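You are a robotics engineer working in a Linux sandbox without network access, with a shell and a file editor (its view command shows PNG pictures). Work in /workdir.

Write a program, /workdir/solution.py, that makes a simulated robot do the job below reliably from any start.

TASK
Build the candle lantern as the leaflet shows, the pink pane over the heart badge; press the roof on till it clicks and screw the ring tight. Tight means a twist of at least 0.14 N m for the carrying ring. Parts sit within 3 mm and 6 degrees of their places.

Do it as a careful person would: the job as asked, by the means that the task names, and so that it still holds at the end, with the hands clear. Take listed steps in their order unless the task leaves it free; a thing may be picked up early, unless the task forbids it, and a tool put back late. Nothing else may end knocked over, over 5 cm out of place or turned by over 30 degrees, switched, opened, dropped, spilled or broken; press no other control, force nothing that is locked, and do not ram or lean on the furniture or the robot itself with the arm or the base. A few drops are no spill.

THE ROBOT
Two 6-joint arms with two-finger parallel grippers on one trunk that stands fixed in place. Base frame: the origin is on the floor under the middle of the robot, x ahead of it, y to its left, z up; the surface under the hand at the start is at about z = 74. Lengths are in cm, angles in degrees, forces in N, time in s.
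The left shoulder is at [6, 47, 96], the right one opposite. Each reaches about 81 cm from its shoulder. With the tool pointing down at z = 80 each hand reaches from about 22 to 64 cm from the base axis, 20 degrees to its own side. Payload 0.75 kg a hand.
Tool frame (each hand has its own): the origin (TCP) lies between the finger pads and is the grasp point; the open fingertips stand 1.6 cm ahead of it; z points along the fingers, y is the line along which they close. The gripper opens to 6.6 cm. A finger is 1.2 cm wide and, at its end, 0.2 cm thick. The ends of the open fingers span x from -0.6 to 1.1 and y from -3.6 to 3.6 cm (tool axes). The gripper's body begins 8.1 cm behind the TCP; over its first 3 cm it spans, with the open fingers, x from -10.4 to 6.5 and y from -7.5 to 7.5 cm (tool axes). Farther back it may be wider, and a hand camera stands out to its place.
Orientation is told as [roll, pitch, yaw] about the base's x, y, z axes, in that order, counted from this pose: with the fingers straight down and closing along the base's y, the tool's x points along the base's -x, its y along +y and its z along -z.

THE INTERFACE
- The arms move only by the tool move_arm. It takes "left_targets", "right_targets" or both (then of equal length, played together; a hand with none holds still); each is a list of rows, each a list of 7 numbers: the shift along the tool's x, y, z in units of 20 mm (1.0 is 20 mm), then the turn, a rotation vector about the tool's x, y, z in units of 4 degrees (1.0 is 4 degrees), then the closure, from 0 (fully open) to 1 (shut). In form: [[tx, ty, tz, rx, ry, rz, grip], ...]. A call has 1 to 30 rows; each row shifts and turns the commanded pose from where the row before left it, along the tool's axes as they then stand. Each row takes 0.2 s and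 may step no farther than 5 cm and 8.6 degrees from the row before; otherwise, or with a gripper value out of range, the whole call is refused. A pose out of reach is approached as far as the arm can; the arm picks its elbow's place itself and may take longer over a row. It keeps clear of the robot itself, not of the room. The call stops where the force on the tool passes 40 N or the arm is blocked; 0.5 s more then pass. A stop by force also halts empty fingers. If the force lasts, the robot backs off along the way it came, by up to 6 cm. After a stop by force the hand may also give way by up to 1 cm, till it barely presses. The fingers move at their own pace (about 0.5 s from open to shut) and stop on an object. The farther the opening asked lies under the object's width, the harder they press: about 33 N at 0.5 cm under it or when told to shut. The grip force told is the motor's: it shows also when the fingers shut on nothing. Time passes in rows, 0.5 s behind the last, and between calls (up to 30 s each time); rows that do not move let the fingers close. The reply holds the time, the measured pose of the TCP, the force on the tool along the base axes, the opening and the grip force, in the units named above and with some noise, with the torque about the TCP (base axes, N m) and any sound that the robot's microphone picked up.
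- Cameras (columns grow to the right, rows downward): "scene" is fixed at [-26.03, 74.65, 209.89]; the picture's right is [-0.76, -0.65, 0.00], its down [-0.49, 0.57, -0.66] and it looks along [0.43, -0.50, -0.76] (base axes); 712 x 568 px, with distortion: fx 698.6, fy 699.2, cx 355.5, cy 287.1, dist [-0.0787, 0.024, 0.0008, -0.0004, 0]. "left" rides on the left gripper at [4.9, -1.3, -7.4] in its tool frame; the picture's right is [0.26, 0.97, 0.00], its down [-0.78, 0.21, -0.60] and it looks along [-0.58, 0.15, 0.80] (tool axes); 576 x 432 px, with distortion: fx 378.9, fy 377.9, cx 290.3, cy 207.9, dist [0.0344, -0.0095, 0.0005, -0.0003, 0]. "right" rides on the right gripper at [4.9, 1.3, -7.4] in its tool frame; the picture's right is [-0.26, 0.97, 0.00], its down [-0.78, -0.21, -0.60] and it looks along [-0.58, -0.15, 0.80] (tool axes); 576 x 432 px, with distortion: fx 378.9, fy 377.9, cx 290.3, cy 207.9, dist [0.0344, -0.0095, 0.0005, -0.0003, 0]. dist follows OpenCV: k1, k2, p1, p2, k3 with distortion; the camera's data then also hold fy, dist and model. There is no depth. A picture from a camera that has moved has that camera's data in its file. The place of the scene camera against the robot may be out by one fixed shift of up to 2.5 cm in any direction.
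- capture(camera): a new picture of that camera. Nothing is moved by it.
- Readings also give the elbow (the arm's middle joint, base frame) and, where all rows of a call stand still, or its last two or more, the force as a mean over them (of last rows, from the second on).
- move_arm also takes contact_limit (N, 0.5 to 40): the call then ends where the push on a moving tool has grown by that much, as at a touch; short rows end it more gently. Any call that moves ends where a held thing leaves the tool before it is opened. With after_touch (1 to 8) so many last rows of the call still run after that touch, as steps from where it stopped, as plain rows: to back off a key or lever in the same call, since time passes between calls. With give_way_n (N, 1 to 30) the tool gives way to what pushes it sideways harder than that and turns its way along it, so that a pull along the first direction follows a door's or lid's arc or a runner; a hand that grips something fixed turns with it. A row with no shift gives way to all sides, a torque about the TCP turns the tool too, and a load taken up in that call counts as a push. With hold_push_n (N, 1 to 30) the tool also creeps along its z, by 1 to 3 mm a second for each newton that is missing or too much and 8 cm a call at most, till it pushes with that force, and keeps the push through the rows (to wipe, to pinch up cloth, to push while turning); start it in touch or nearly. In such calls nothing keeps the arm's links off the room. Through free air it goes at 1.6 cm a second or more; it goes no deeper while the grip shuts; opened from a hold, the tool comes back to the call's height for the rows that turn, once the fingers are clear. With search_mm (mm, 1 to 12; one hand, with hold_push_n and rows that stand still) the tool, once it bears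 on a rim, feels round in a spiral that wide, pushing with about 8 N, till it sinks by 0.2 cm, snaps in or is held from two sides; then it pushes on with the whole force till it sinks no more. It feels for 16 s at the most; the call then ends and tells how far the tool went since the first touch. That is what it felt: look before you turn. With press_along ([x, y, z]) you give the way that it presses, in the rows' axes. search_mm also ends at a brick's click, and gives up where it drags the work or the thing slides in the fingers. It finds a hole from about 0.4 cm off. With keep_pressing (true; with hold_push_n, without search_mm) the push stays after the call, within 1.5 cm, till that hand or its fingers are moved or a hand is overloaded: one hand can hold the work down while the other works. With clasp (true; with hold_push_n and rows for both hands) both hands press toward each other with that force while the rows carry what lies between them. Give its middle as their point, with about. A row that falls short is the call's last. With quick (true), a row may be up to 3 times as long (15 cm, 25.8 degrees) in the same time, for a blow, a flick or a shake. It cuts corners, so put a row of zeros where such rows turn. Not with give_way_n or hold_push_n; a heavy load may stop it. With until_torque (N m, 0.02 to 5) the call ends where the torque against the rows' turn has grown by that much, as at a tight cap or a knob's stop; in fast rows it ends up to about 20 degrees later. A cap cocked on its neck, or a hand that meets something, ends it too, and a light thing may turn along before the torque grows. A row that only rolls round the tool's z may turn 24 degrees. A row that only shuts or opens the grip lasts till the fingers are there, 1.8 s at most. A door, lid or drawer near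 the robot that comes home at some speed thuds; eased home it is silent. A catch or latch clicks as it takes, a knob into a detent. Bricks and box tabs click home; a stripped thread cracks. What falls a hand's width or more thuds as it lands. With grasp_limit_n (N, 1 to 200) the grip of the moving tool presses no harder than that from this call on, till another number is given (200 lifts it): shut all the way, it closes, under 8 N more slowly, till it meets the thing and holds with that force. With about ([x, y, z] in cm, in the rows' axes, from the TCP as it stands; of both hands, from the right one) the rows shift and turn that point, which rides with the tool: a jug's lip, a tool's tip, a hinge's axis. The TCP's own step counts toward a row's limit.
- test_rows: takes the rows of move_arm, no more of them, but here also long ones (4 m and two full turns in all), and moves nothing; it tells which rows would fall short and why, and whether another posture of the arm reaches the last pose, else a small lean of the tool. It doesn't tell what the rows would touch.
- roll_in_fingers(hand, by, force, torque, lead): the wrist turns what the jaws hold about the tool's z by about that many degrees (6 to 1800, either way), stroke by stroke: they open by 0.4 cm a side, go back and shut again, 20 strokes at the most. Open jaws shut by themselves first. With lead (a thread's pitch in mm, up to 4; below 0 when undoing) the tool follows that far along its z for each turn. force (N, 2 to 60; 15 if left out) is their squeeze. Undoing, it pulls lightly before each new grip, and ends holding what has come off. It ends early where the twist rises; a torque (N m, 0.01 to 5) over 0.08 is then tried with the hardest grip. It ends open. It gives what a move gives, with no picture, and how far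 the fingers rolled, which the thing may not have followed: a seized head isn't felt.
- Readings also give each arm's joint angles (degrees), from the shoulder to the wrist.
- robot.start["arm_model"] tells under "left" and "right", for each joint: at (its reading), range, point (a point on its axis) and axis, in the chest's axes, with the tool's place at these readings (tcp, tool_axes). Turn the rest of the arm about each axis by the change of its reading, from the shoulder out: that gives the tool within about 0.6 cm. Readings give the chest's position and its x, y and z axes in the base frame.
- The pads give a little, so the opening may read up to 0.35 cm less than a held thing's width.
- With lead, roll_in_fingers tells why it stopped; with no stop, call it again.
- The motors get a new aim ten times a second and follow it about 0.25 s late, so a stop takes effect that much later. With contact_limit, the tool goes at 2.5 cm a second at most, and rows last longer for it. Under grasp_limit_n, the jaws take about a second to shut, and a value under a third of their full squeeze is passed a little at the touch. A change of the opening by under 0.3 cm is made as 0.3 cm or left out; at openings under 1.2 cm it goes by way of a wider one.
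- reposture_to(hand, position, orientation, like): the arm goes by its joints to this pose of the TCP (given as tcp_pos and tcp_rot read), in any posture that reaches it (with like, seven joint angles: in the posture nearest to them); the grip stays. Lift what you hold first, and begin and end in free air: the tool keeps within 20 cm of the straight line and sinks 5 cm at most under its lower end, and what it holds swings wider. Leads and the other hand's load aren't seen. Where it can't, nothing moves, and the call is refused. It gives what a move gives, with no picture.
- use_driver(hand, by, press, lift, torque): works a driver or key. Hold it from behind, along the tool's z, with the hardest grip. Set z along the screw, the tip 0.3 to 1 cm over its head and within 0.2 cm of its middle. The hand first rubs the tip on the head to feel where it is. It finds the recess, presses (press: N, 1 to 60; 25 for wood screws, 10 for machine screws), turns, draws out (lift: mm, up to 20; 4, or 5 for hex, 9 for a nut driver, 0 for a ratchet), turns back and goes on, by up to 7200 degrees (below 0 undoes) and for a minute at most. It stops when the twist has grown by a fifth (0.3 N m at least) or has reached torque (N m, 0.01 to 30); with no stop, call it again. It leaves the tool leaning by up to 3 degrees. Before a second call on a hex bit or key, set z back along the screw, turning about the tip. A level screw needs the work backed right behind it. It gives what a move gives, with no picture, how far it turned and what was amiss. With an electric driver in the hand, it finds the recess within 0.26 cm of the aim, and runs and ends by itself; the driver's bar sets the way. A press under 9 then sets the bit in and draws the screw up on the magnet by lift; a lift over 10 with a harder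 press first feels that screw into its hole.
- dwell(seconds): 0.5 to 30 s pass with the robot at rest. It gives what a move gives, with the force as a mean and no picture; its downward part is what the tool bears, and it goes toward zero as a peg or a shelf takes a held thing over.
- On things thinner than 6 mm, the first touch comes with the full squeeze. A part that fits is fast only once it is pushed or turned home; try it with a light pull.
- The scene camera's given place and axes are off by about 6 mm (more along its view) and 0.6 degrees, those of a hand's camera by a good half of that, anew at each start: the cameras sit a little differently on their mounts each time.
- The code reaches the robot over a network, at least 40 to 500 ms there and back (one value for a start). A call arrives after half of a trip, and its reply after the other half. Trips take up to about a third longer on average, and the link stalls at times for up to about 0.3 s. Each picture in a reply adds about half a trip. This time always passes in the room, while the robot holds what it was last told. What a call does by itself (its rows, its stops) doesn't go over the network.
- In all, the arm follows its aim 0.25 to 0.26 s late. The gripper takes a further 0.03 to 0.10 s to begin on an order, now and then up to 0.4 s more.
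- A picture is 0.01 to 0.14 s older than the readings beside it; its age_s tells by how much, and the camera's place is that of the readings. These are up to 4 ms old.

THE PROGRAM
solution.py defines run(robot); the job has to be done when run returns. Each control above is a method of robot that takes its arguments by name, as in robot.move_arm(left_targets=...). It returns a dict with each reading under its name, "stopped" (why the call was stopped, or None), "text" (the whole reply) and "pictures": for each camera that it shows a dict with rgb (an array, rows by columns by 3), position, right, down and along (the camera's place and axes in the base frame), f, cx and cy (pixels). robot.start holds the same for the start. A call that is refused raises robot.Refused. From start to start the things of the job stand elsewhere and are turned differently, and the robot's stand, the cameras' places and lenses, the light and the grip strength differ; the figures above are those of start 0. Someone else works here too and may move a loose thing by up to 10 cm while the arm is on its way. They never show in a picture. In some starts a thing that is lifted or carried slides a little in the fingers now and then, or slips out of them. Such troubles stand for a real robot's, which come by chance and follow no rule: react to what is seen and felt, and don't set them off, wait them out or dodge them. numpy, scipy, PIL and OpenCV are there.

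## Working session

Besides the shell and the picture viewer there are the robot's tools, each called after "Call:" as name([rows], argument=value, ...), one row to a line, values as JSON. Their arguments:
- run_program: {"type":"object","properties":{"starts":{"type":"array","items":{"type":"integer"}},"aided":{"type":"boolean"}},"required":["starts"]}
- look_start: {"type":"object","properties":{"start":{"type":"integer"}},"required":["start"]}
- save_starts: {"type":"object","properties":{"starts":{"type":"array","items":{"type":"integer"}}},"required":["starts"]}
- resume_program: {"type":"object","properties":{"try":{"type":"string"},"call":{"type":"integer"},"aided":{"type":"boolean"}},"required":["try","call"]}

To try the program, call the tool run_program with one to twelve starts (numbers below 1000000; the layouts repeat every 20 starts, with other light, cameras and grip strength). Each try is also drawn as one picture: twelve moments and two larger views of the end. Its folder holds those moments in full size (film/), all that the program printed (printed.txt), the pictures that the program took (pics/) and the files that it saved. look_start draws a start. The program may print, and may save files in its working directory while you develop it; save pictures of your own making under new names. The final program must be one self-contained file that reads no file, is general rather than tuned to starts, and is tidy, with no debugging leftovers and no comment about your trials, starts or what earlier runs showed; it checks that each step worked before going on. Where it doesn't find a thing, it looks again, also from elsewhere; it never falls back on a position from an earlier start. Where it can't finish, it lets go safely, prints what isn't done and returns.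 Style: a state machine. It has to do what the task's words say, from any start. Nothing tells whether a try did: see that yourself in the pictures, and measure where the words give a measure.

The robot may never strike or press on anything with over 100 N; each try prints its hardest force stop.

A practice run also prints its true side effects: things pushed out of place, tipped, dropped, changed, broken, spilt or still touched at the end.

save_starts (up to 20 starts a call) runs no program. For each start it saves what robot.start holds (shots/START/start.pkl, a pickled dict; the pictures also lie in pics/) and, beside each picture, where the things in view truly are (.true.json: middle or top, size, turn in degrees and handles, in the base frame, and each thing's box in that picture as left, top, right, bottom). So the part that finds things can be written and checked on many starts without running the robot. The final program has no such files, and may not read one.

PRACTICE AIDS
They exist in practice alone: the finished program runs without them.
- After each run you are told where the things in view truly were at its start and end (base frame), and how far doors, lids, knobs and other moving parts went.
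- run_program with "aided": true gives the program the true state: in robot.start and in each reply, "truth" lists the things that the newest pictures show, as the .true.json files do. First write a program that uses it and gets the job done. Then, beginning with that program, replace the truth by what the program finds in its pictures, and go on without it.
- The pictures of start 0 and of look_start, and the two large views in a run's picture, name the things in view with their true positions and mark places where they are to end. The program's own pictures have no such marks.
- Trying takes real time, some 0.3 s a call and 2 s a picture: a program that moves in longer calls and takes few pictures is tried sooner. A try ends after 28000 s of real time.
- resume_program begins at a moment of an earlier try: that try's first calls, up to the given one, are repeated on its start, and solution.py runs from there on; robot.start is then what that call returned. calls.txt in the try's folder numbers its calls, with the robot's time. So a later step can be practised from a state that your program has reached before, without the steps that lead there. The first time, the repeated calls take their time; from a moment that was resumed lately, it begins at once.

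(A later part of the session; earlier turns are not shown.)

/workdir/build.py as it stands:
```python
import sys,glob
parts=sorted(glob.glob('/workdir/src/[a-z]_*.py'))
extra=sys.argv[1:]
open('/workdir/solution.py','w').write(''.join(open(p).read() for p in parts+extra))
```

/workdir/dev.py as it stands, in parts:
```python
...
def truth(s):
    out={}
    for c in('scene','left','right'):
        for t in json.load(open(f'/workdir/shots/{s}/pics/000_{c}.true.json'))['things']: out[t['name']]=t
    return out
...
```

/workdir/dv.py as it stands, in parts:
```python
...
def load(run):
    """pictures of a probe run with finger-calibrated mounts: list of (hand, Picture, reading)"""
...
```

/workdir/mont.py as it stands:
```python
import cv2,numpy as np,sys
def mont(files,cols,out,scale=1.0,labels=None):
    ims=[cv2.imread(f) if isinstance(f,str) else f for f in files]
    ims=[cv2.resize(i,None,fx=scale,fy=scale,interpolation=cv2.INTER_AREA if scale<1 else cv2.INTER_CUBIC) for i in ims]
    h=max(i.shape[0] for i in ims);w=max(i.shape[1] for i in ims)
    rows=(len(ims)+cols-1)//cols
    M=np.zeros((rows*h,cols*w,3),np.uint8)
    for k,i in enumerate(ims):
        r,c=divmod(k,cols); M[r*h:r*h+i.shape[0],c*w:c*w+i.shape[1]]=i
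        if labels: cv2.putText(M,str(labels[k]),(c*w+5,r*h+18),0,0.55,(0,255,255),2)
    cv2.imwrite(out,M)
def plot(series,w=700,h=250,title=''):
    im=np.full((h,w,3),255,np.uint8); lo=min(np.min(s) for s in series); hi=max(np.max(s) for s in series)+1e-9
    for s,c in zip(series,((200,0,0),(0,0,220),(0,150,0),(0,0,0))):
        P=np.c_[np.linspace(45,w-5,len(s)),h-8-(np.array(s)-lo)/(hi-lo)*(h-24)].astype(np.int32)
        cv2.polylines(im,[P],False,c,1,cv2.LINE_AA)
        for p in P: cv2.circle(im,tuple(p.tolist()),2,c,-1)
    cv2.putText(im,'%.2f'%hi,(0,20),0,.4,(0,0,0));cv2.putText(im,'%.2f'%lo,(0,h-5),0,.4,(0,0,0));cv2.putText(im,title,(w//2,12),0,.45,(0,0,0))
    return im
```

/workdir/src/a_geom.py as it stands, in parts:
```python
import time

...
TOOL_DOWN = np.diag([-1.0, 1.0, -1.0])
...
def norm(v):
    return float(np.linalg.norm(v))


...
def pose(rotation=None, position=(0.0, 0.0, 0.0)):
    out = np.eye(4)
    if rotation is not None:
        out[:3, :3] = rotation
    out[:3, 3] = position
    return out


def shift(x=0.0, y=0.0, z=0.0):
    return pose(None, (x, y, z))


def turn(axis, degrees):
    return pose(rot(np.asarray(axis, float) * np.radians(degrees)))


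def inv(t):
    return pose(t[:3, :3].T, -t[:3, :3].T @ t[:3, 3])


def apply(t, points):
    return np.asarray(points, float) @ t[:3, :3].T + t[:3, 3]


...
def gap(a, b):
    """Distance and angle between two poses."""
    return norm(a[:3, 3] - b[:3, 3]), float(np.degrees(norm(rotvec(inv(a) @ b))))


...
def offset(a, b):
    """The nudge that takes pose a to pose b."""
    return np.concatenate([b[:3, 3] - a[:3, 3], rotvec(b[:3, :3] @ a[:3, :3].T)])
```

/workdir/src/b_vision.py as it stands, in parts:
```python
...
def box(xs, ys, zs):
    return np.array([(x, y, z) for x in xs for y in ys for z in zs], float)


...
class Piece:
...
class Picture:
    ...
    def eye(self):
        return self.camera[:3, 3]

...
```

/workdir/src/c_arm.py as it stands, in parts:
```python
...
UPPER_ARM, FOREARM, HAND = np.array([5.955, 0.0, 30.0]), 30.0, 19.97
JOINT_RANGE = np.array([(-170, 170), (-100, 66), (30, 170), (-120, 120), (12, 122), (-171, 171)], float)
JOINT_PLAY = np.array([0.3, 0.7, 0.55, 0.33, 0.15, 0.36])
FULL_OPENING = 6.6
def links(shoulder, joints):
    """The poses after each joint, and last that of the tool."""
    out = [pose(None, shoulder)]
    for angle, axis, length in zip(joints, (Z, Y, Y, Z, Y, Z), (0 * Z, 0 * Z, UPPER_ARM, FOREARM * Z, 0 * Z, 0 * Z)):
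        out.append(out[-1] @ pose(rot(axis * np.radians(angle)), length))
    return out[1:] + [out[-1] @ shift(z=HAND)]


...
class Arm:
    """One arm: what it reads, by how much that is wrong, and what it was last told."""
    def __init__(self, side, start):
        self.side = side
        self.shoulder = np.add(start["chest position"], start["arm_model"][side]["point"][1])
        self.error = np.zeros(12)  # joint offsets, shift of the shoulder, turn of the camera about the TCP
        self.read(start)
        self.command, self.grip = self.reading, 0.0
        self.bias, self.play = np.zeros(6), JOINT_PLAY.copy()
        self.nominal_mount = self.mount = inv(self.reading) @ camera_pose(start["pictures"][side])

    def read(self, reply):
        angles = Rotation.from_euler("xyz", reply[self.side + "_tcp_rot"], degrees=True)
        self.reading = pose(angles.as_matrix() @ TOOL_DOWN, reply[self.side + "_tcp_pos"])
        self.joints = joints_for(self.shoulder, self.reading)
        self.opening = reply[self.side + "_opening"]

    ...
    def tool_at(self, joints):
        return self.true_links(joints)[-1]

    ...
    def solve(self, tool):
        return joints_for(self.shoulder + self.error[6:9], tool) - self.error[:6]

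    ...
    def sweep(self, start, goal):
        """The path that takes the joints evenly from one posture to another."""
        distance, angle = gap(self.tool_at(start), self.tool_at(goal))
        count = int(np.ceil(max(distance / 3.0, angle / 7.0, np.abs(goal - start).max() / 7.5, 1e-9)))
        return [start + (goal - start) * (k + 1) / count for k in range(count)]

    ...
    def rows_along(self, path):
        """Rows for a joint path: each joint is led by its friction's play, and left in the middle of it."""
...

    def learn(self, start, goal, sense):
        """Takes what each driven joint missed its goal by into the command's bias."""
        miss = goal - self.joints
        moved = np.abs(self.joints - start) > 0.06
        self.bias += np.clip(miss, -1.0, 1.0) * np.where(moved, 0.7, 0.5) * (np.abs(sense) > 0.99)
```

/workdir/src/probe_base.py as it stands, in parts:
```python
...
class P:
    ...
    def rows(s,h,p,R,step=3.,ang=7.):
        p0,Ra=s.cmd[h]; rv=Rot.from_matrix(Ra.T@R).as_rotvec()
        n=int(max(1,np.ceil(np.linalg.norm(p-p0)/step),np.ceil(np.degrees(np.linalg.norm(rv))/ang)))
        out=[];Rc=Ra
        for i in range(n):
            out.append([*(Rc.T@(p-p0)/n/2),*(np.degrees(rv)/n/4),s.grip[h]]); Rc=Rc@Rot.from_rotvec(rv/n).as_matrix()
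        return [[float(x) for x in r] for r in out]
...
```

```bash
cd /workdir; cat > p1.py <<'EOF'
from dv import *
exec(open('src/c_arm.py').read())
for s in(0,12,19):
    log=pickle.load(open(f'runs/005_start{s}/log.pkl','rb'))[1:]
    st,goal,sense,bias,q=[np.array([l[i] for l in log]) for i in range(1,6)]
    lead=goal+bias+sense*JOINT_PLAY-q   # command minus rest
    small=np.abs(goal-st).max(1)<6
    print(s)
    res=[]
    for j in range(6):
        # differences between successive small moves
        k=np.where(small[1:]&(np.abs(sense[1:,j])>.99)&(np.abs(sense[:-1,j])>.99))[0]+1
        dl=lead[k,j]-lead[k-1,j]; ds=sense[k,j]-sense[k-1,j]
        w=(dl@ds)/(ds@ds); print('  q%d play %.2f resid sd %.2f n %d  same-dir sd %.2f'%(j,w,np.std(dl-w*ds),len(k),np.std(dl[ds==0])))
        res.append(lead[:,j]-w*sense[:,j])
    res=np.array(res).T; d=np.diff(res,axis=0)[small[1:]]
    print(np.corrcoef(d.T)); 
    if s==0: print(res[:30].T)
EOF
python p1.py
```

```text
0
  q0 play 0.30 resid sd 0.06 n 41  same-dir sd 0.06
  q1 play 0.69 resid sd 0.30 n 69  same-dir sd 0.29
  q2 play 0.43 resid sd 0.59 n 78  same-dir sd 0.65
  q3 play 0.23 resid sd 0.11 n 63  same-dir sd 0.11
  q4 play 0.02 resid sd 0.42 n 76  same-dir sd 0.46
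  q5 play 0.27 resid sd 0.17 n 66  same-dir sd 0.15
[[ 1.   -0.1   0.03 -0.33  0.02  0.22]
 [-0.1   1.   -0.53  0.09  0.32 -0.04]
 [ 0.03 -0.53  1.    0.07 -0.82 -0.09]
 [-0.33  0.09  0.07  1.   -0.02 -0.17]
 [ 0.02  0.32 -0.82 -0.02  1.    0.02]
 [ 0.22 -0.04 -0.09 -0.17  0.02  1.  ]]
[[-0.08  0.03  0.12  0.16  0.05  0.07  0.06  0.07  0.15  0.18  0.12  0.12  0.1   0.11  0.13  0.09  0.09  0.05  0.1   0.06  0.1   0.09  0.07  0.02 -0.04 -0.09 -0.12
  -0.16 -0.05  0.03]
 [-0.23 -0.57 -0.45 -0.41 -0.5  -0.37 -0.48 -0.59 -0.72 -0.56 -0.41 -0.45 -0.76 -0.72 -0.68 -1.05 -0.92 -1.42 -1.52 -0.88 -0.46 -1.02 -1.1  -1.01 -0.95 -1.01 -1.07
  -1.09 -0.8  -0.69]
 [ 0.09  0.44  0.04  0.32  0.1   0.2   0.74  1.07  0.57 -0.04 -0.31  0.53  0.66  0.32  0.05  1.34  1.07  2.02  1.75  0.58  0.74  1.34  1.13  0.95  1.41  1.4   0.61
   0.85  0.34  0.17]
 [-0.22 -0.13 -0.36 -0.29 -0.23 -0.11 -0.16 -0.2  -0.25 -0.16 -0.23 -0.29 -0.12 -0.23 -0.07 -0.14 -0.24  0.02 -0.28 -0.28 -0.28 -0.07 -0.14 -0.3  -0.13 -0.11 -0.08
  -0.08 -0.1  -0.02]
 [-0.16 -0.24 -0.21 -0.2  -0.15 -0.24 -0.46 -0.67  0.06  0.3   0.43 -0.53 -0.4  -0.14 -0.24 -0.55 -0.78 -1.61 -1.22 -0.4  -0.61 -0.81 -0.58 -0.88 -0.78 -0.85 -0.63
  -0.55 -0.12 -0.27]
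 [-0.08 -0.08  0.2   0.21  0.1   0.07 -0.17 -0.34 -0.01  0.1  -0.03  0.15  0.2  -0.08 -0.02  0.14  0.13  0.21  0.15  0.14 -0.04 -0.22 -0.23  0.23 -0.07 -0.12  0.04
  -0.17 -0.05  0.11]]
12
  q0 play 0.22 resid sd 0.08 n 55  same-dir sd 0.06
  q1 play 0.67 resid sd 0.26 n 69  same-dir sd 0.27
  q2 play 0.32 resid sd 0.45 n 80  same-dir sd 0.49
  q3 play 0.21 resid sd 0.16 n 64  same-dir sd 0.18
  q4 play 0.06 resid sd 0.36 n 72  same-dir sd 0.40
  q5 play 0.30 resid sd 0.17 n 57  same-dir sd 0.14
[[ 1.    0.16 -0.16 -0.15  0.02  0.29]
 [ 0.16  1.   -0.7  -0.09  0.28  0.14]
 [-0.16 -0.7   1.    0.14 -0.66 -0.12]
 [-0.15 -0.09  0.14  1.   -0.32 -0.  ]
 [ 0.02  0.28 -0.66 -0.32  1.    0.08]
 [ 0.29  0.14 -0.12 -0.    0.08  1.  ]]
19
  q0 play 0.30 resid sd 0.07 n 29  same-dir sd 0.08
  q1 play 0.68 resid sd 0.22 n 64  same-dir sd 0.22
  q2 play 0.35 resid sd 0.40 n 66  same-dir sd 0.35
  q3 play 0.23 resid sd 0.16 n 72  same-dir sd 0.26
  q4 play 0.08 resid sd 0.32 n 72  same-dir sd 0.28
  q5 play 0.27 resid sd 0.19 n 65  same-dir sd 0.22
[[ 1.   -0.08  0.1  -0.21 -0.01  0.24]
 [-0.08  1.   -0.73 -0.17  0.39 -0.14]
 [ 0.1  -0.73  1.    0.17 -0.67  0.26]
 [-0.21 -0.17  0.17  1.   -0.19  0.08]
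 [-0.01  0.39 -0.67 -0.19  1.   -0.12]
 [ 0.24 -0.14  0.26  0.08 -0.12  1.  ]]
```

```bash
cd /workdir; cat > probe3.py <<'EOF'

import pickle
def run(robot):
    L,R=Arm('left',robot.start),Arm('right',robot.start); log=[]
    def follow(a,path):
        start=a.joints; rows,sense=a.rows_along(path)
        for i in range(0,len(rows),30): rep=robot.move_arm(**{a.side+'_targets':rows[i:i+30]})
        a.read(rep); a.learn(start,path[-1],sense); return rep
    follow(R,R.sweep(R.joints,R.solve(shift(28,-35,108)@pose(TOOL_DOWN))))
    follow(L,L.sweep(L.joints,L.solve(shift(6+48,47-10,101)@pose(TOOL_DOWN))))
    def rec(name,rep): L.read(rep); log.append((name,L.joints,L.reading,rep))
    z=[0.]*7
    for i in range(6): rec('dwell',robot.dwell(seconds=.5))
    for i in range(10): rec('z1',robot.move_arm(left_targets=[z]))
    for i in range(10): rec('z6',robot.move_arm(left_targets=[z]*6))
    for i in range(12): rec('tiny1',robot.move_arm(left_targets=[[0,.002*(-1)**i,0,0,0,0,0]]))
    for i in range(12): rec('tiny1z2',robot.move_arm(left_targets=[[0,.002*(-1)**i,0,0,0,0,0],z,z]))
    for i in range(12): rec('tiny6',robot.move_arm(left_targets=[[0,.002*(-1)**k,0,0,0,0,0] for k in range(6)]))
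    for i in range(12): rec('roll',robot.move_arm(left_targets=[[0,0,0,0,0,(-1)**i,0]]))
    for i in range(12): rec('side',robot.move_arm(left_targets=[[0,.5*(-1)**i,0,0,0,0,0]]))
    for i in range(6): rec('dwell',robot.dwell(seconds=.5))
    pickle.dump(log,open('log.pkl','wb'))
EOF
python build.py probe3.py; python -c "import solution"
```

```text
(no output)
```

Call:
run_program(starts=[12])

```text
start 12: the program ran to its end; ended at 112 s after 94 calls; force stops 0; side effects: none; picture: runs/006_start12/film.png
truly, at the start (base frame, cm): lantern frame middle [34.0, 0.6, 79.9], turned -107.0 degrees; cream lantern candle middle [50.3, -26.6, 76.9], turned 53.0 degrees; pink pane middle [42.5, 21.3, 80.3], turned -92.0 degrees; yellow pane middle [32.5, 21.6, 80.3], turned -92.0 degrees; blue pane middle [47.5, 21.2, 80.3], turned -92.0 degrees; green pane middle [37.5, 21.5, 80.3], turned -92.0 degrees; lantern roof middle [31.8, -22.5, 78.3], turned -108.0 degrees; carrying ring middle [44.1, -38.4, 75.1], turned 49.0 degrees; pane board middle [40.0, 21.4, 75.5], turned -92.0 degrees; roof board middle [37.0, -29.1, 75.0], turned -77.0 degrees
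truly, at the end (base frame, cm): lantern frame middle [34.0, 0.6, 79.9], turned -107.0 degrees; cream lantern candle middle [50.3, -26.6, 76.9], turned 53.0 degrees; pink pane middle [42.5, 21.3, 80.3], turned -92.0 degrees; yellow pane middle [32.5, 21.6, 80.3], turned -92.0 degrees; blue pane middle [47.5, 21.2, 80.3], turned -92.0 degrees; green pane middle [37.5, 21.5, 80.3], turned -92.0 degrees; lantern roof middle [31.8, -22.5, 78.3], turned -108.0 degrees; carrying ring middle [44.1, -38.4, 75.1], turned 49.0 degrees; pane board middle [40.0, 21.4, 75.5], turned -92.0 degrees; roof board middle [37.0, -29.1, 75.0], turned -77.0 degrees
```

```bash
cd /workdir; cat > p1.py <<'EOF'
from dv import *
np.set_printoptions(precision=2,suppress=True,linewidth=220)
log=pickle.load(open(f'runs/006_start12/log.pkl','rb'))
import itertools
T0=log[0][2];q0=log[0][1]
for n,g in itertools.groupby(log,lambda l:l[0]):
    g=list(g); print(n,'dt',np.diff([l[3]['time_s'] for l in g]).mean().round(2))
    F=np.array([l[3].get('left_mean force',l[3]['left_contact_force']) for l in g]); q=np.array([l[1]-q0 for l in g])
    print('  Fx',F[:,0]);print('  Fy',F[:,1]);print('  Fz',F[:,2]); print('  q2',q[:,2]); print('  q4',q[:,4])
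EOF
python p1.py
```

```text
dwell dt 1.12
  Fx [3.81 5.68 5.23 4.6  4.73 4.41]
  Fy [-0.46 -0.86 -0.7  -0.78 -0.54 -0.61]
  Fz [0.55 1.02 1.16 0.96 0.91 0.77]
  q2 [0.   0.04 0.04 0.05 0.05 0.09]
  q4 [ 0.   -0.02 -0.02 -0.01 -0.01 -0.02]
z1 dt 0.82
  Fx [4.06 4.35 4.05 4.12 3.59 4.07 3.96 3.21 3.51 3.48]
  Fy [-0.43 -0.91 -0.51 -0.49 -0.45 -0.68 -0.85 -0.74 -0.38 -0.34]
  Fz [0.65 0.83 0.63 0.67 0.35 0.74 0.91 0.69 0.84 0.9 ]
  q2 [0.07 0.06 0.1  0.1  0.08 0.17 0.17 0.17 0.17 0.21]
  q4 [-0.   -0.   -0.02 -0.02  0.   -0.13 -0.13 -0.13 -0.13 -0.15]
z6 dt 1.82
  Fx [3.28 2.93 2.73 2.45 2.5  2.15 2.13 1.85 1.74 1.54]
  Fy [-0.62 -0.62 -0.34 -0.31 -0.57 -0.29 -0.49 -0.23 -0.28 -0.18]
  Fz [0.7  0.84 0.5  0.52 0.55 0.3  0.31 0.3  0.17 0.2 ]
  q2 [0.19 0.23 0.21 0.21 0.23 0.18 0.16 0.16 0.14 0.18]
  q4 [-0.13 -0.14 -0.12 -0.12 -0.15 -0.13 -0.11 -0.11 -0.09 -0.11]
tiny1 dt 0.82
  Fx [1.06 1.68 1.4  1.56 1.1  1.55 1.2  1.27 1.24 1.22 1.57 0.85]
  Fy [-0.12 -0.36 -0.13 -0.34 -0.36 -0.02 -0.36  0.03  0.26 -0.22  0.16 -0.39]
  Fz [ 0.18  0.16  0.29  0.09  0.12  0.03 -0.05  0.22  0.23 -0.13  0.37  0.01]
  q2 [0.18 0.16 0.16 0.16 0.16 0.16 0.14 0.14 0.14 0.14 0.12 0.25]
  q4 [-0.11 -0.09 -0.09 -0.09 -0.09 -0.09 -0.07 -0.07 -0.07 -0.07 -0.05 -0.2 ]
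tiny1z2 dt 1.23
  Fx [0.98 0.87 1.03 0.94 1.03 0.89 1.   0.75 0.79 1.11 0.56 0.61]
  Fy [-0.02 -0.31 -0.3  -0.19 -0.16 -0.11 -0.21 -0.03  0.04 -0.39 -0.17 -0.2 ]
  Fz [ 0.07  0.19  0.05 -0.03  0.04  0.19  0.03  0.08  0.07  0.09 -0.06  0.07]
  q2 [0.25 0.25 0.33 0.33 0.37 0.35 0.35 0.35 0.35 0.33 0.33 0.33]
  q4 [-0.2  -0.2  -0.22 -0.22 -0.23 -0.21 -0.21 -0.21 -0.21 -0.19 -0.19 -0.19]
tiny6 dt 1.82
  Fx [0.57 0.61 0.85 0.55 0.37 0.56 0.67 0.41 0.5  0.5  0.24 0.3 ]
  Fy [ 0.26 -0.01  0.03  0.05 -0.05  0.1  -0.14  0.08 -0.03  0.01  0.13 -0.08]
  Fz [ 0.02 -0.01  0.09 -0.21  0.28  0.08 -0.08  0.07  0.1  -0.01  0.07 -0.05]
  q2 [0.33 0.3  0.3  0.3  0.28 0.28 0.28 0.26 0.26 0.26 0.26 0.25]
  q4 [-0.19 -0.17 -0.17 -0.17 -0.15 -0.15 -0.15 -0.13 -0.13 -0.13 -0.13 -0.13]
roll dt 0.85
  Fx [-3.4 -6.7 -7.1 -3.1 -4.5 -0.4  0.3 -3.4 -6.1  2.4 -0.8 -1. ]
  Fy [ 0.5  0.4  1.2  0.6  0.9  0.5 -0.7  0.9  1.8 -0.4  1.6 -0.4]
  Fz [-2.4 -3.2 -3.3 -2.2 -1.7 -1.   1.  -2.3 -2.5  1.1 -0.5 -0.8]
  q2 [ 0.34  0.19  0.1  -0.02 -0.02  0.09 -0.15 -0.08 -0.12 -0.14 -0.24 -0.24]
  q4 [ 0.01  0.37  0.38  0.31  0.47 -0.01  0.24  0.58  0.5   0.19  0.31  0.56]
side dt 0.82
  Fx [ 6.9 -5.2  8.  -4.1  8.9  0.9  5.1 -3.5  5.4 -5.4  9.1 -6.1]
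  Fy [-1.3  2.  -1.6  0.6 -1.8 -0.1 -0.5  0.5 -1.7  1.5 -1.9  0.4]
  Fz [ 2.2 -2.8  2.  -2.1  1.9  0.2  0.8 -2.9  0.8 -2.5  1.9 -3.1]
  q2 [0.13 0.18 0.15 0.32 0.31 0.45 0.45 0.51 0.42 0.37 0.51 0.49]
  q4 [ 0.06  0.32  0.07  0.08 -0.01 -0.09  0.   -0.01  0.03  0.29 -0.07  0.15]
dwell dt 1.14
  Fx [-5.91 -5.   -4.74 -4.71 -4.48 -3.94]
  Fy [1.62 1.25 1.47 1.14 1.24 1.28]
  Fz [-3.07 -2.78 -2.5  -2.43 -2.3  -2.18]
  q2 [0.41 0.43 0.22 0.14 0.19 0.27]
  q4 [0.18 0.1  0.2  0.26 0.16 0.16]
```

```bash
cd /workdir; python - <<'EOF'
s=open('probe3.py').read()
a=s.index("    for i in range(6): rec('dwell'"); b=s.index("    pickle.dump")
s=s[:a]+'''    for d in(.005,.01,.02,.05,.1):
        for i in range(16): rec('y%g'%d,robot.move_arm(left_targets=[[0,d*(-1)**i,0,0,0,0,0]]))
    for d in(.05,.25,1,2):
        for i in range(16): rec('roll%g'%d,robot.move_arm(left_targets=[[0,0,0,0,0,d*(-1)**i,0]]))
    for i in range(16): rec('roll8x.25',robot.move_arm(left_targets=[[0,0,0,0,0,.25*(-1)**i,0]]*8))
    for i in range(16): rec('y8x.01',robot.move_arm(left_targets=[[0,.01*(-1)**i,0,0,0,0,0]]*8))
'''+s[b:]
open('probe3.py','w').write(s)
EOF
python build.py probe3.py; python -c "import solution"
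```

```text
(no output)
```

Call:
run_program(starts=[12])

```text
start 12: the program ran to its end; ended at 197 s after 178 calls; force stops 0; side effects: none; picture: runs/007_start12/film.png
truly, at the start (base frame, cm): lantern frame middle [34.0, 0.6, 79.9], turned -107.0 degrees; cream lantern candle middle [50.3, -26.6, 76.9], turned 53.0 degrees; pink pane middle [42.5, 21.3, 80.3], turned -92.0 degrees; yellow pane middle [32.5, 21.6, 80.3], turned -92.0 degrees; blue pane middle [47.5, 21.2, 80.3], turned -92.0 degrees; green pane middle [37.5, 21.5, 80.3], turned -92.0 degrees; lantern roof middle [31.8, -22.5, 78.3], turned -108.0 degrees; carrying ring middle [44.1, -38.4, 75.1], turned 49.0 degrees; pane board middle [40.0, 21.4, 75.5], turned -92.0 degrees; roof board middle [37.0, -29.1, 75.0], turned -77.0 degrees
truly, at the end (base frame, cm): lantern frame middle [34.0, 0.6, 79.9], turned -107.0 degrees; cream lantern candle middle [50.3, -26.6, 76.9], turned 53.0 degrees; pink pane middle [42.5, 21.3, 80.3], turned -92.0 degrees; yellow pane middle [32.5, 21.6, 80.3], turned -92.0 degrees; blue pane middle [47.5, 21.2, 80.3], turned -92.0 degrees; green pane middle [37.5, 21.5, 80.3], turned -92.0 degrees; lantern roof middle [31.8, -22.5, 78.3], turned -108.0 degrees; carrying ring middle [44.1, -38.4, 75.1], turned 49.0 degrees; pane board middle [40.0, 21.4, 75.5], turned -92.0 degrees; roof board middle [37.0, -29.1, 75.0], turned -77.0 degrees
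```

```bash
cd /workdir; cat > p1.py <<'EOF'
from dv import *
np.set_printoptions(precision=1,suppress=True,linewidth=220)
log=pickle.load(open(f'runs/007_start12/log.pkl','rb'))
import itertools
T0=log[0][2];q0=log[0][1]
for n,g in itertools.groupby(log,lambda l:l[0]):
    g=list(g)
    F=np.array([l[3]['left_contact_force'] for l in g]); p=np.array([l[2][:3,3]-T0[:3,3] for l in g])*10
    c=p[:,0]-F[:,0]/5
    print(n,'sd of diff %.2f'%np.std(np.diff(c)),'cmd x mm',c)
EOF
python p1.py
```

```text
y0.005 sd of diff 0.17 cmd x mm [-0.5  0.1  0.1  0.   0.2  0.2  0.1  0.2  0.1  0.4  0.3  0.1  0.1  0.1  0.2  0.3]
y0.01 sd of diff 0.10 cmd x mm [ 0.3  0.3  0.2  0.2  0.   0.1  0.2  0.3  0.4  0.3  0.2 -0.   0.  -0.1 -0.   0.1]
y0.02 sd of diff 0.18 cmd x mm [-0.1 -0.3  0.1 -0.2 -0.3 -0.2 -0.4 -0.2 -0.2 -0.1 -0.4 -0.2 -0.2 -0.3 -0.3 -0.3]
y0.05 sd of diff 0.74 cmd x mm [-0.2 -0.1  0.3  0.4  0.3  0.4  0.3 -0.4 -0.4  0.5 -1.2  0.1 -0.9  0.2 -0.1  0.4]
y0.1 sd of diff 0.39 cmd x mm [-0.1 -0.7 -0.3  0.  -0.4 -0.   0.1 -0.2 -0.3 -0.   0.1 -0.1 -0.2  0.1 -0.8 -0.2]
roll0.05 sd of diff 0.46 cmd x mm [-0.1 -0.5  0.5  0.3 -0.4 -0.3 -0.2 -0.7 -0.1 -0.  -0.1  0.2 -0.1  0.2 -0.5 -0.4]
roll0.25 sd of diff 0.59 cmd x mm [ 0.1 -0.2 -0.1  1.1 -0.1  0.4  0.8  0.5 -0.3  0.1 -0.2  0.   0.9  0.5  0.6  0.4]
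roll1 sd of diff 0.42 cmd x mm [-0.1 -0.  -0.6  0.3  0.6  0.4  0.1 -0.2  0.1  0.2 -0.2  0.5  0.1  0.1 -0.   0.5]
roll2 sd of diff 0.63 cmd x mm [-0.   0.1 -0.1 -0.2  1.  -0.3  0.5 -0.2  0.  -0.1 -0.4 -0.7  0.  -0.4 -0.4  0.1]
roll8x.25 sd of diff 0.47 cmd x mm [-0.1 -0.2  0.2  0.  -0.3 -0.3  0.4 -0.   0.3  0.7  1.   0.1  0.6 -0.4 -0.4 -0.3]
y8x.01 sd of diff 0.69 cmd x mm [ 0.5  0.9 -0.6 -0.2 -0.   0.6 -0.1  0.2 -0.6  0.3  0.8  0.2 -0.6 -0.   0.5 -0.2]
```

```bash
cd /workdir
python - <<'EOF'
import cv2,glob
from mont import mont
fs=sorted(glob.glob('runs/002_start0/pics/*.png')); print(len(fs)); print(fs)
mont([cv2.imread(f'shots/{s}/pics/000_{h}.png')[::-1,::-1] for s,h in((5,'left'),(5,'right'),(10,'left'),(10,'right'),(18,'left'),(18,'right'))],2,'v/a.png')
EOF
```

```text
18
['runs/002_start0/pics/000_left.png', 'runs/002_start0/pics/000_right.png', 'runs/002_start0/pics/000_scene.png', 'runs/002_start0/pics/002_left.png', 'runs/002_start0/pics/005_left.png', 'runs/002_start0/pics/008_left.png', 'runs/002_start0/pics/010_left.png', 'runs/002_start0/pics/013_left.png', 'runs/002_start0/pics/015_left.png', 'runs/002_start0/pics/017_left.png', 'runs/002_start0/pics/020_left.png', 'runs/002_start0/pics/022_left.png', 'runs/002_start0/pics/024_left.png', 'runs/002_start0/pics/028_right.png', 'runs/002_start0/pics/030_right.png', 'runs/002_start0/pics/033_right.png', 'runs/002_start0/pics/035_right.png', 'runs/002_start0/pics/037_right.png']
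```

View /workdir/v/a.png

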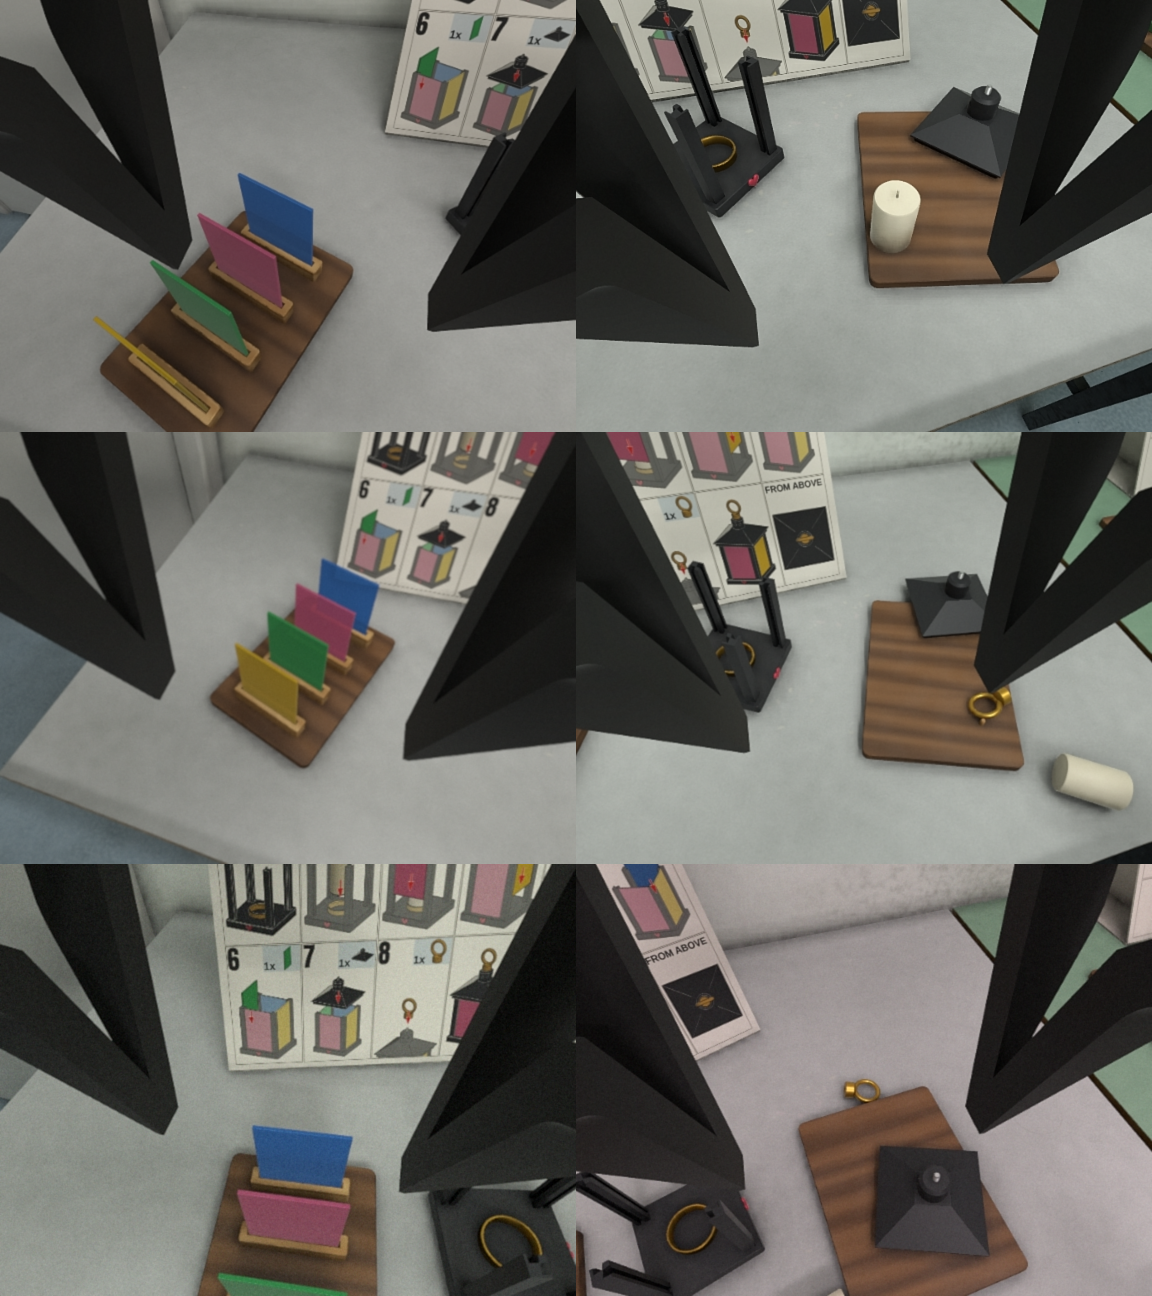

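```bash
cd /workdir; python - <<'EOF'
s=open('src/c_arm.py').read()
s=s.replace("JOINT_PLAY = np.array([0.3, 0.7, 0.55, 0.33, 0.15, 0.36])","JOINT_PLAY = np.array([0.27, 0.66, 0.38, 0.22, 0.04, 0.27])")
s=s.replace("self.bias, self.play = np.zeros(6), JOINT_PLAY.copy()","self.bias, self.doubt = np.zeros(6), np.full(6, 4.0)  # of the command against the joints")
s=s.replace("self.play","JOINT_PLAY")
a=s.index("    def learn(")
s=s[:a]+'''    def learn(self, start, goal, sense):
        """Takes a share of what each driven joint missed its goal by into the command's bias."""
        self.doubt += 0.05 + (np.abs(goal - start).max() / 15.0) ** 2
        share = self.doubt / (self.doubt + 1.0) * (np.abs(sense) > 0.99)
        self.bias += share * np.clip(goal - self.joints, -1.5, 1.5)
        self.doubt *= 1.0 - share

    def restart(self):
        """After a call that was cut short, the command stands where the tool stands."""
        self.command = links(self.shoulder, self.joints + self.bias)[-1]
        self.doubt = np.full(6, 4.0)

    def trim(self, goal, tip):
        """The posture for a small correction of a point on the tool; the wrist alone does it where it can."""
        here = self.tool @ shift(*tip)
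        scale = np.concatenate([[0.04, 0.04, 0.15], np.radians([0.6, 0.6, 0.4])])
        wanted = offset(here, goal @ shift(*tip)) / scale
        slopes = np.column_stack([offset(here, self.tool_at(self.joints + step) @ shift(*tip)) / scale
                                  for step in np.eye(6)[3:]])
        turns = np.linalg.lstsq(slopes, wanted, rcond=None)[0]
        if np.abs(wanted - slopes @ turns).max() < 0.8:
            return self.joints + np.concatenate([np.zeros(3), turns])
        return self.solve(goal)
'''
open('src/c_arm.py','w').write(s)
EOF
cat > src/d_bodies.py <<'EOF'


# ----------------------------------------------------------------------------------------------
# Coarse bodies for keeping clear of things
# ----------------------------------------------------------------------------------------------
class Body:
    """A union of convex hulls, with points along their edges."""

    def __init__(self, corner_sets, spacing=0.8):
        planes, skin = [], []
        for corners in corner_sets:
            hull = ConvexHull(corners)
            planes.append(np.unique(hull.equations.round(4) + 0.0, axis=0))
            for face, (triangle, neighbours) in enumerate(zip(hull.simplices, hull.neighbors)):
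                for k, other in enumerate(neighbours):
                    if other > face and hull.equations[face, :3] @ hull.equations[other, :3] < 0.999:
                        a, b = corners[np.delete(triangle, k)]
                        skin.append(np.linspace(a, b, int(norm(b - a) / spacing) + 2))
        self.starts = np.cumsum([0] + [len(p) for p in planes[:-1]])
        self.planes, self.skin = np.concatenate(planes), np.unique(np.concatenate(skin).round(2), axis=0)
        self.middle = (self.skin.min(0) + self.skin.max(0)) / 2
        self.half = self.skin.max(0) - self.middle

    def distance(self, points, limit):
        points = points[(np.abs(points - self.middle) < self.half + limit).all(1)]
        if not len(points):
            return limit
        sides = points @ self.planes[:, :3].T + self.planes[:, 3]
        return min(limit, float(np.maximum.reduceat(sides, self.starts, axis=1).min()))


def separation(first, second, limit):
    """How far two (body, place) pairs are apart, up to a limit."""
    (a, at_a), (b, at_b) = first, second
    if norm(apply(at_a, a.middle) - apply(at_b, b.middle)) > norm(a.half) + norm(b.half) + limit:
        return limit
    between = inv(at_a) @ at_b
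    return b.distance(apply(inv(between), a.skin), a.distance(apply(between, b.skin), limit))


def both_fingers(corner_sets, opening):
    return [(corners + (0, opening / 2, 0)) * (1, side, 1) for side in (1, -1) for corners in corner_sets]


FINGER_ROOT = [(-2.04, 0.48, -4.07), (2.07, 0.3, -4.07), (-2.04, 2.27, -4.07), (2.07, 2.27, -4.07)]
FINGER_SEEN = np.concatenate([box((-0.165, 0.853), (0, 0.075), (1.6,)), FINGER_ROOT])
FINGER_FELT = np.concatenate([box((-0.6, 0.9), (0, 0.2), (1.6,)), FINGER_ROOT])
KNUCKLE = np.concatenate([box((-2.1, 2.1), (0.3, 2.3), (-4.0,)), box((-2.6, 2.62), (0.3, 2.3), (-4.9, -6.0)),
                          box((-2.0, 1.8), (0.3, 2.3), (-8.1,))])
PALM = [box((-2.8, 3.0), (-7.5, 7.5), (-11.1, -7.8)), box((3.0, 6.6), (-2.9, 2.9), (-10.5, -6.6)),
        box((-10.5, -2.0), (-2.6, 2.6), (-14.0, -8.0)), box((-3.5, 3.5), (-3.5, 3.5), (-23.0, -11.0))]
PALM_BODY = Body(PALM, 1.2)
FOREARM_BODY = Body([box((-3.0, 3.0), (-3.5, 3.5), (-2.0, FOREARM))], 2.0)


@functools.lru_cache(None)
def finger_body(opening):
    return Body(both_fingers([FINGER_FELT, KNUCKLE], opening), 0.6)


@functools.lru_cache(None)
def finger_shape(opening):
    return ([Piece(corners, "black") for corners in both_fingers([FINGER_SEEN], opening)]
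            + [Piece(corners, None) for corners in both_fingers([KNUCKLE], opening)])
EOF
sed -i 's/^import time$/import functools/' src/a_geom.py
python - <<'EOF'
exec(open('src/a_geom.py').read());exec(open('src/b_vision.py').read());exec(open('src/c_arm.py').read());exec(open('src/d_bodies.py').read())
import time
print(len(PALM_BODY.skin),len(finger_body(3.0).skin),len(FOREARM_BODY.skin))
t=time.time()
for i in range(100): separation((PALM_BODY,np.eye(4)),(finger_body(3.0),shift(0,0,1)),2)
print((time.time()-t)*10,'ms'); t=time.time()
for i in range(100): links(np.zeros(3),np.ones(6))
print((time.time()-t)*10,'ms'); t=time.time()
for i in range(100): gap(np.eye(4),turn(X,10))
print((time.time()-t)*10,'ms')
EOF
python - <<'EOF'
from dv import *
for s in range(20):
    T=truth(s); print(s,{k[:14]:(v['centre'],v['yaw']) for k,v in T.items() if k not in ('lantern frame','cream lantern candle','lantern roof','carrying ring','roof board') and 'pane' not in k})
EOF
```

```text
288 326 96
0.1000833511352539 ms
0.08039474487304688 ms
0.08634090423583984 ms
0 {}
1 {}
2 {}
3 {}
4 {}
5 {}
6 {}
7 {'lantern leafle': ([75.2, -8.1, 87.3], -90.0)}
8 {'lantern leafle': ([68.3, -3.8, 87.3], -98.0)}
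9 {}
10 {}
11 {}
12 {}
13 {}
14 {'lantern leafle': ([69.4, 4.7, 87.3], -92.0)}
15 {'lantern leafle': ([70.4, -8.3, 87.3], -92.0)}
16 {}
17 {}
18 {'lantern leafle': ([71.4, 1.3, 87.3], -72.0)}
19 {'lantern leafle': ([68.2, 3.6, 87.3], -104.0)}
```

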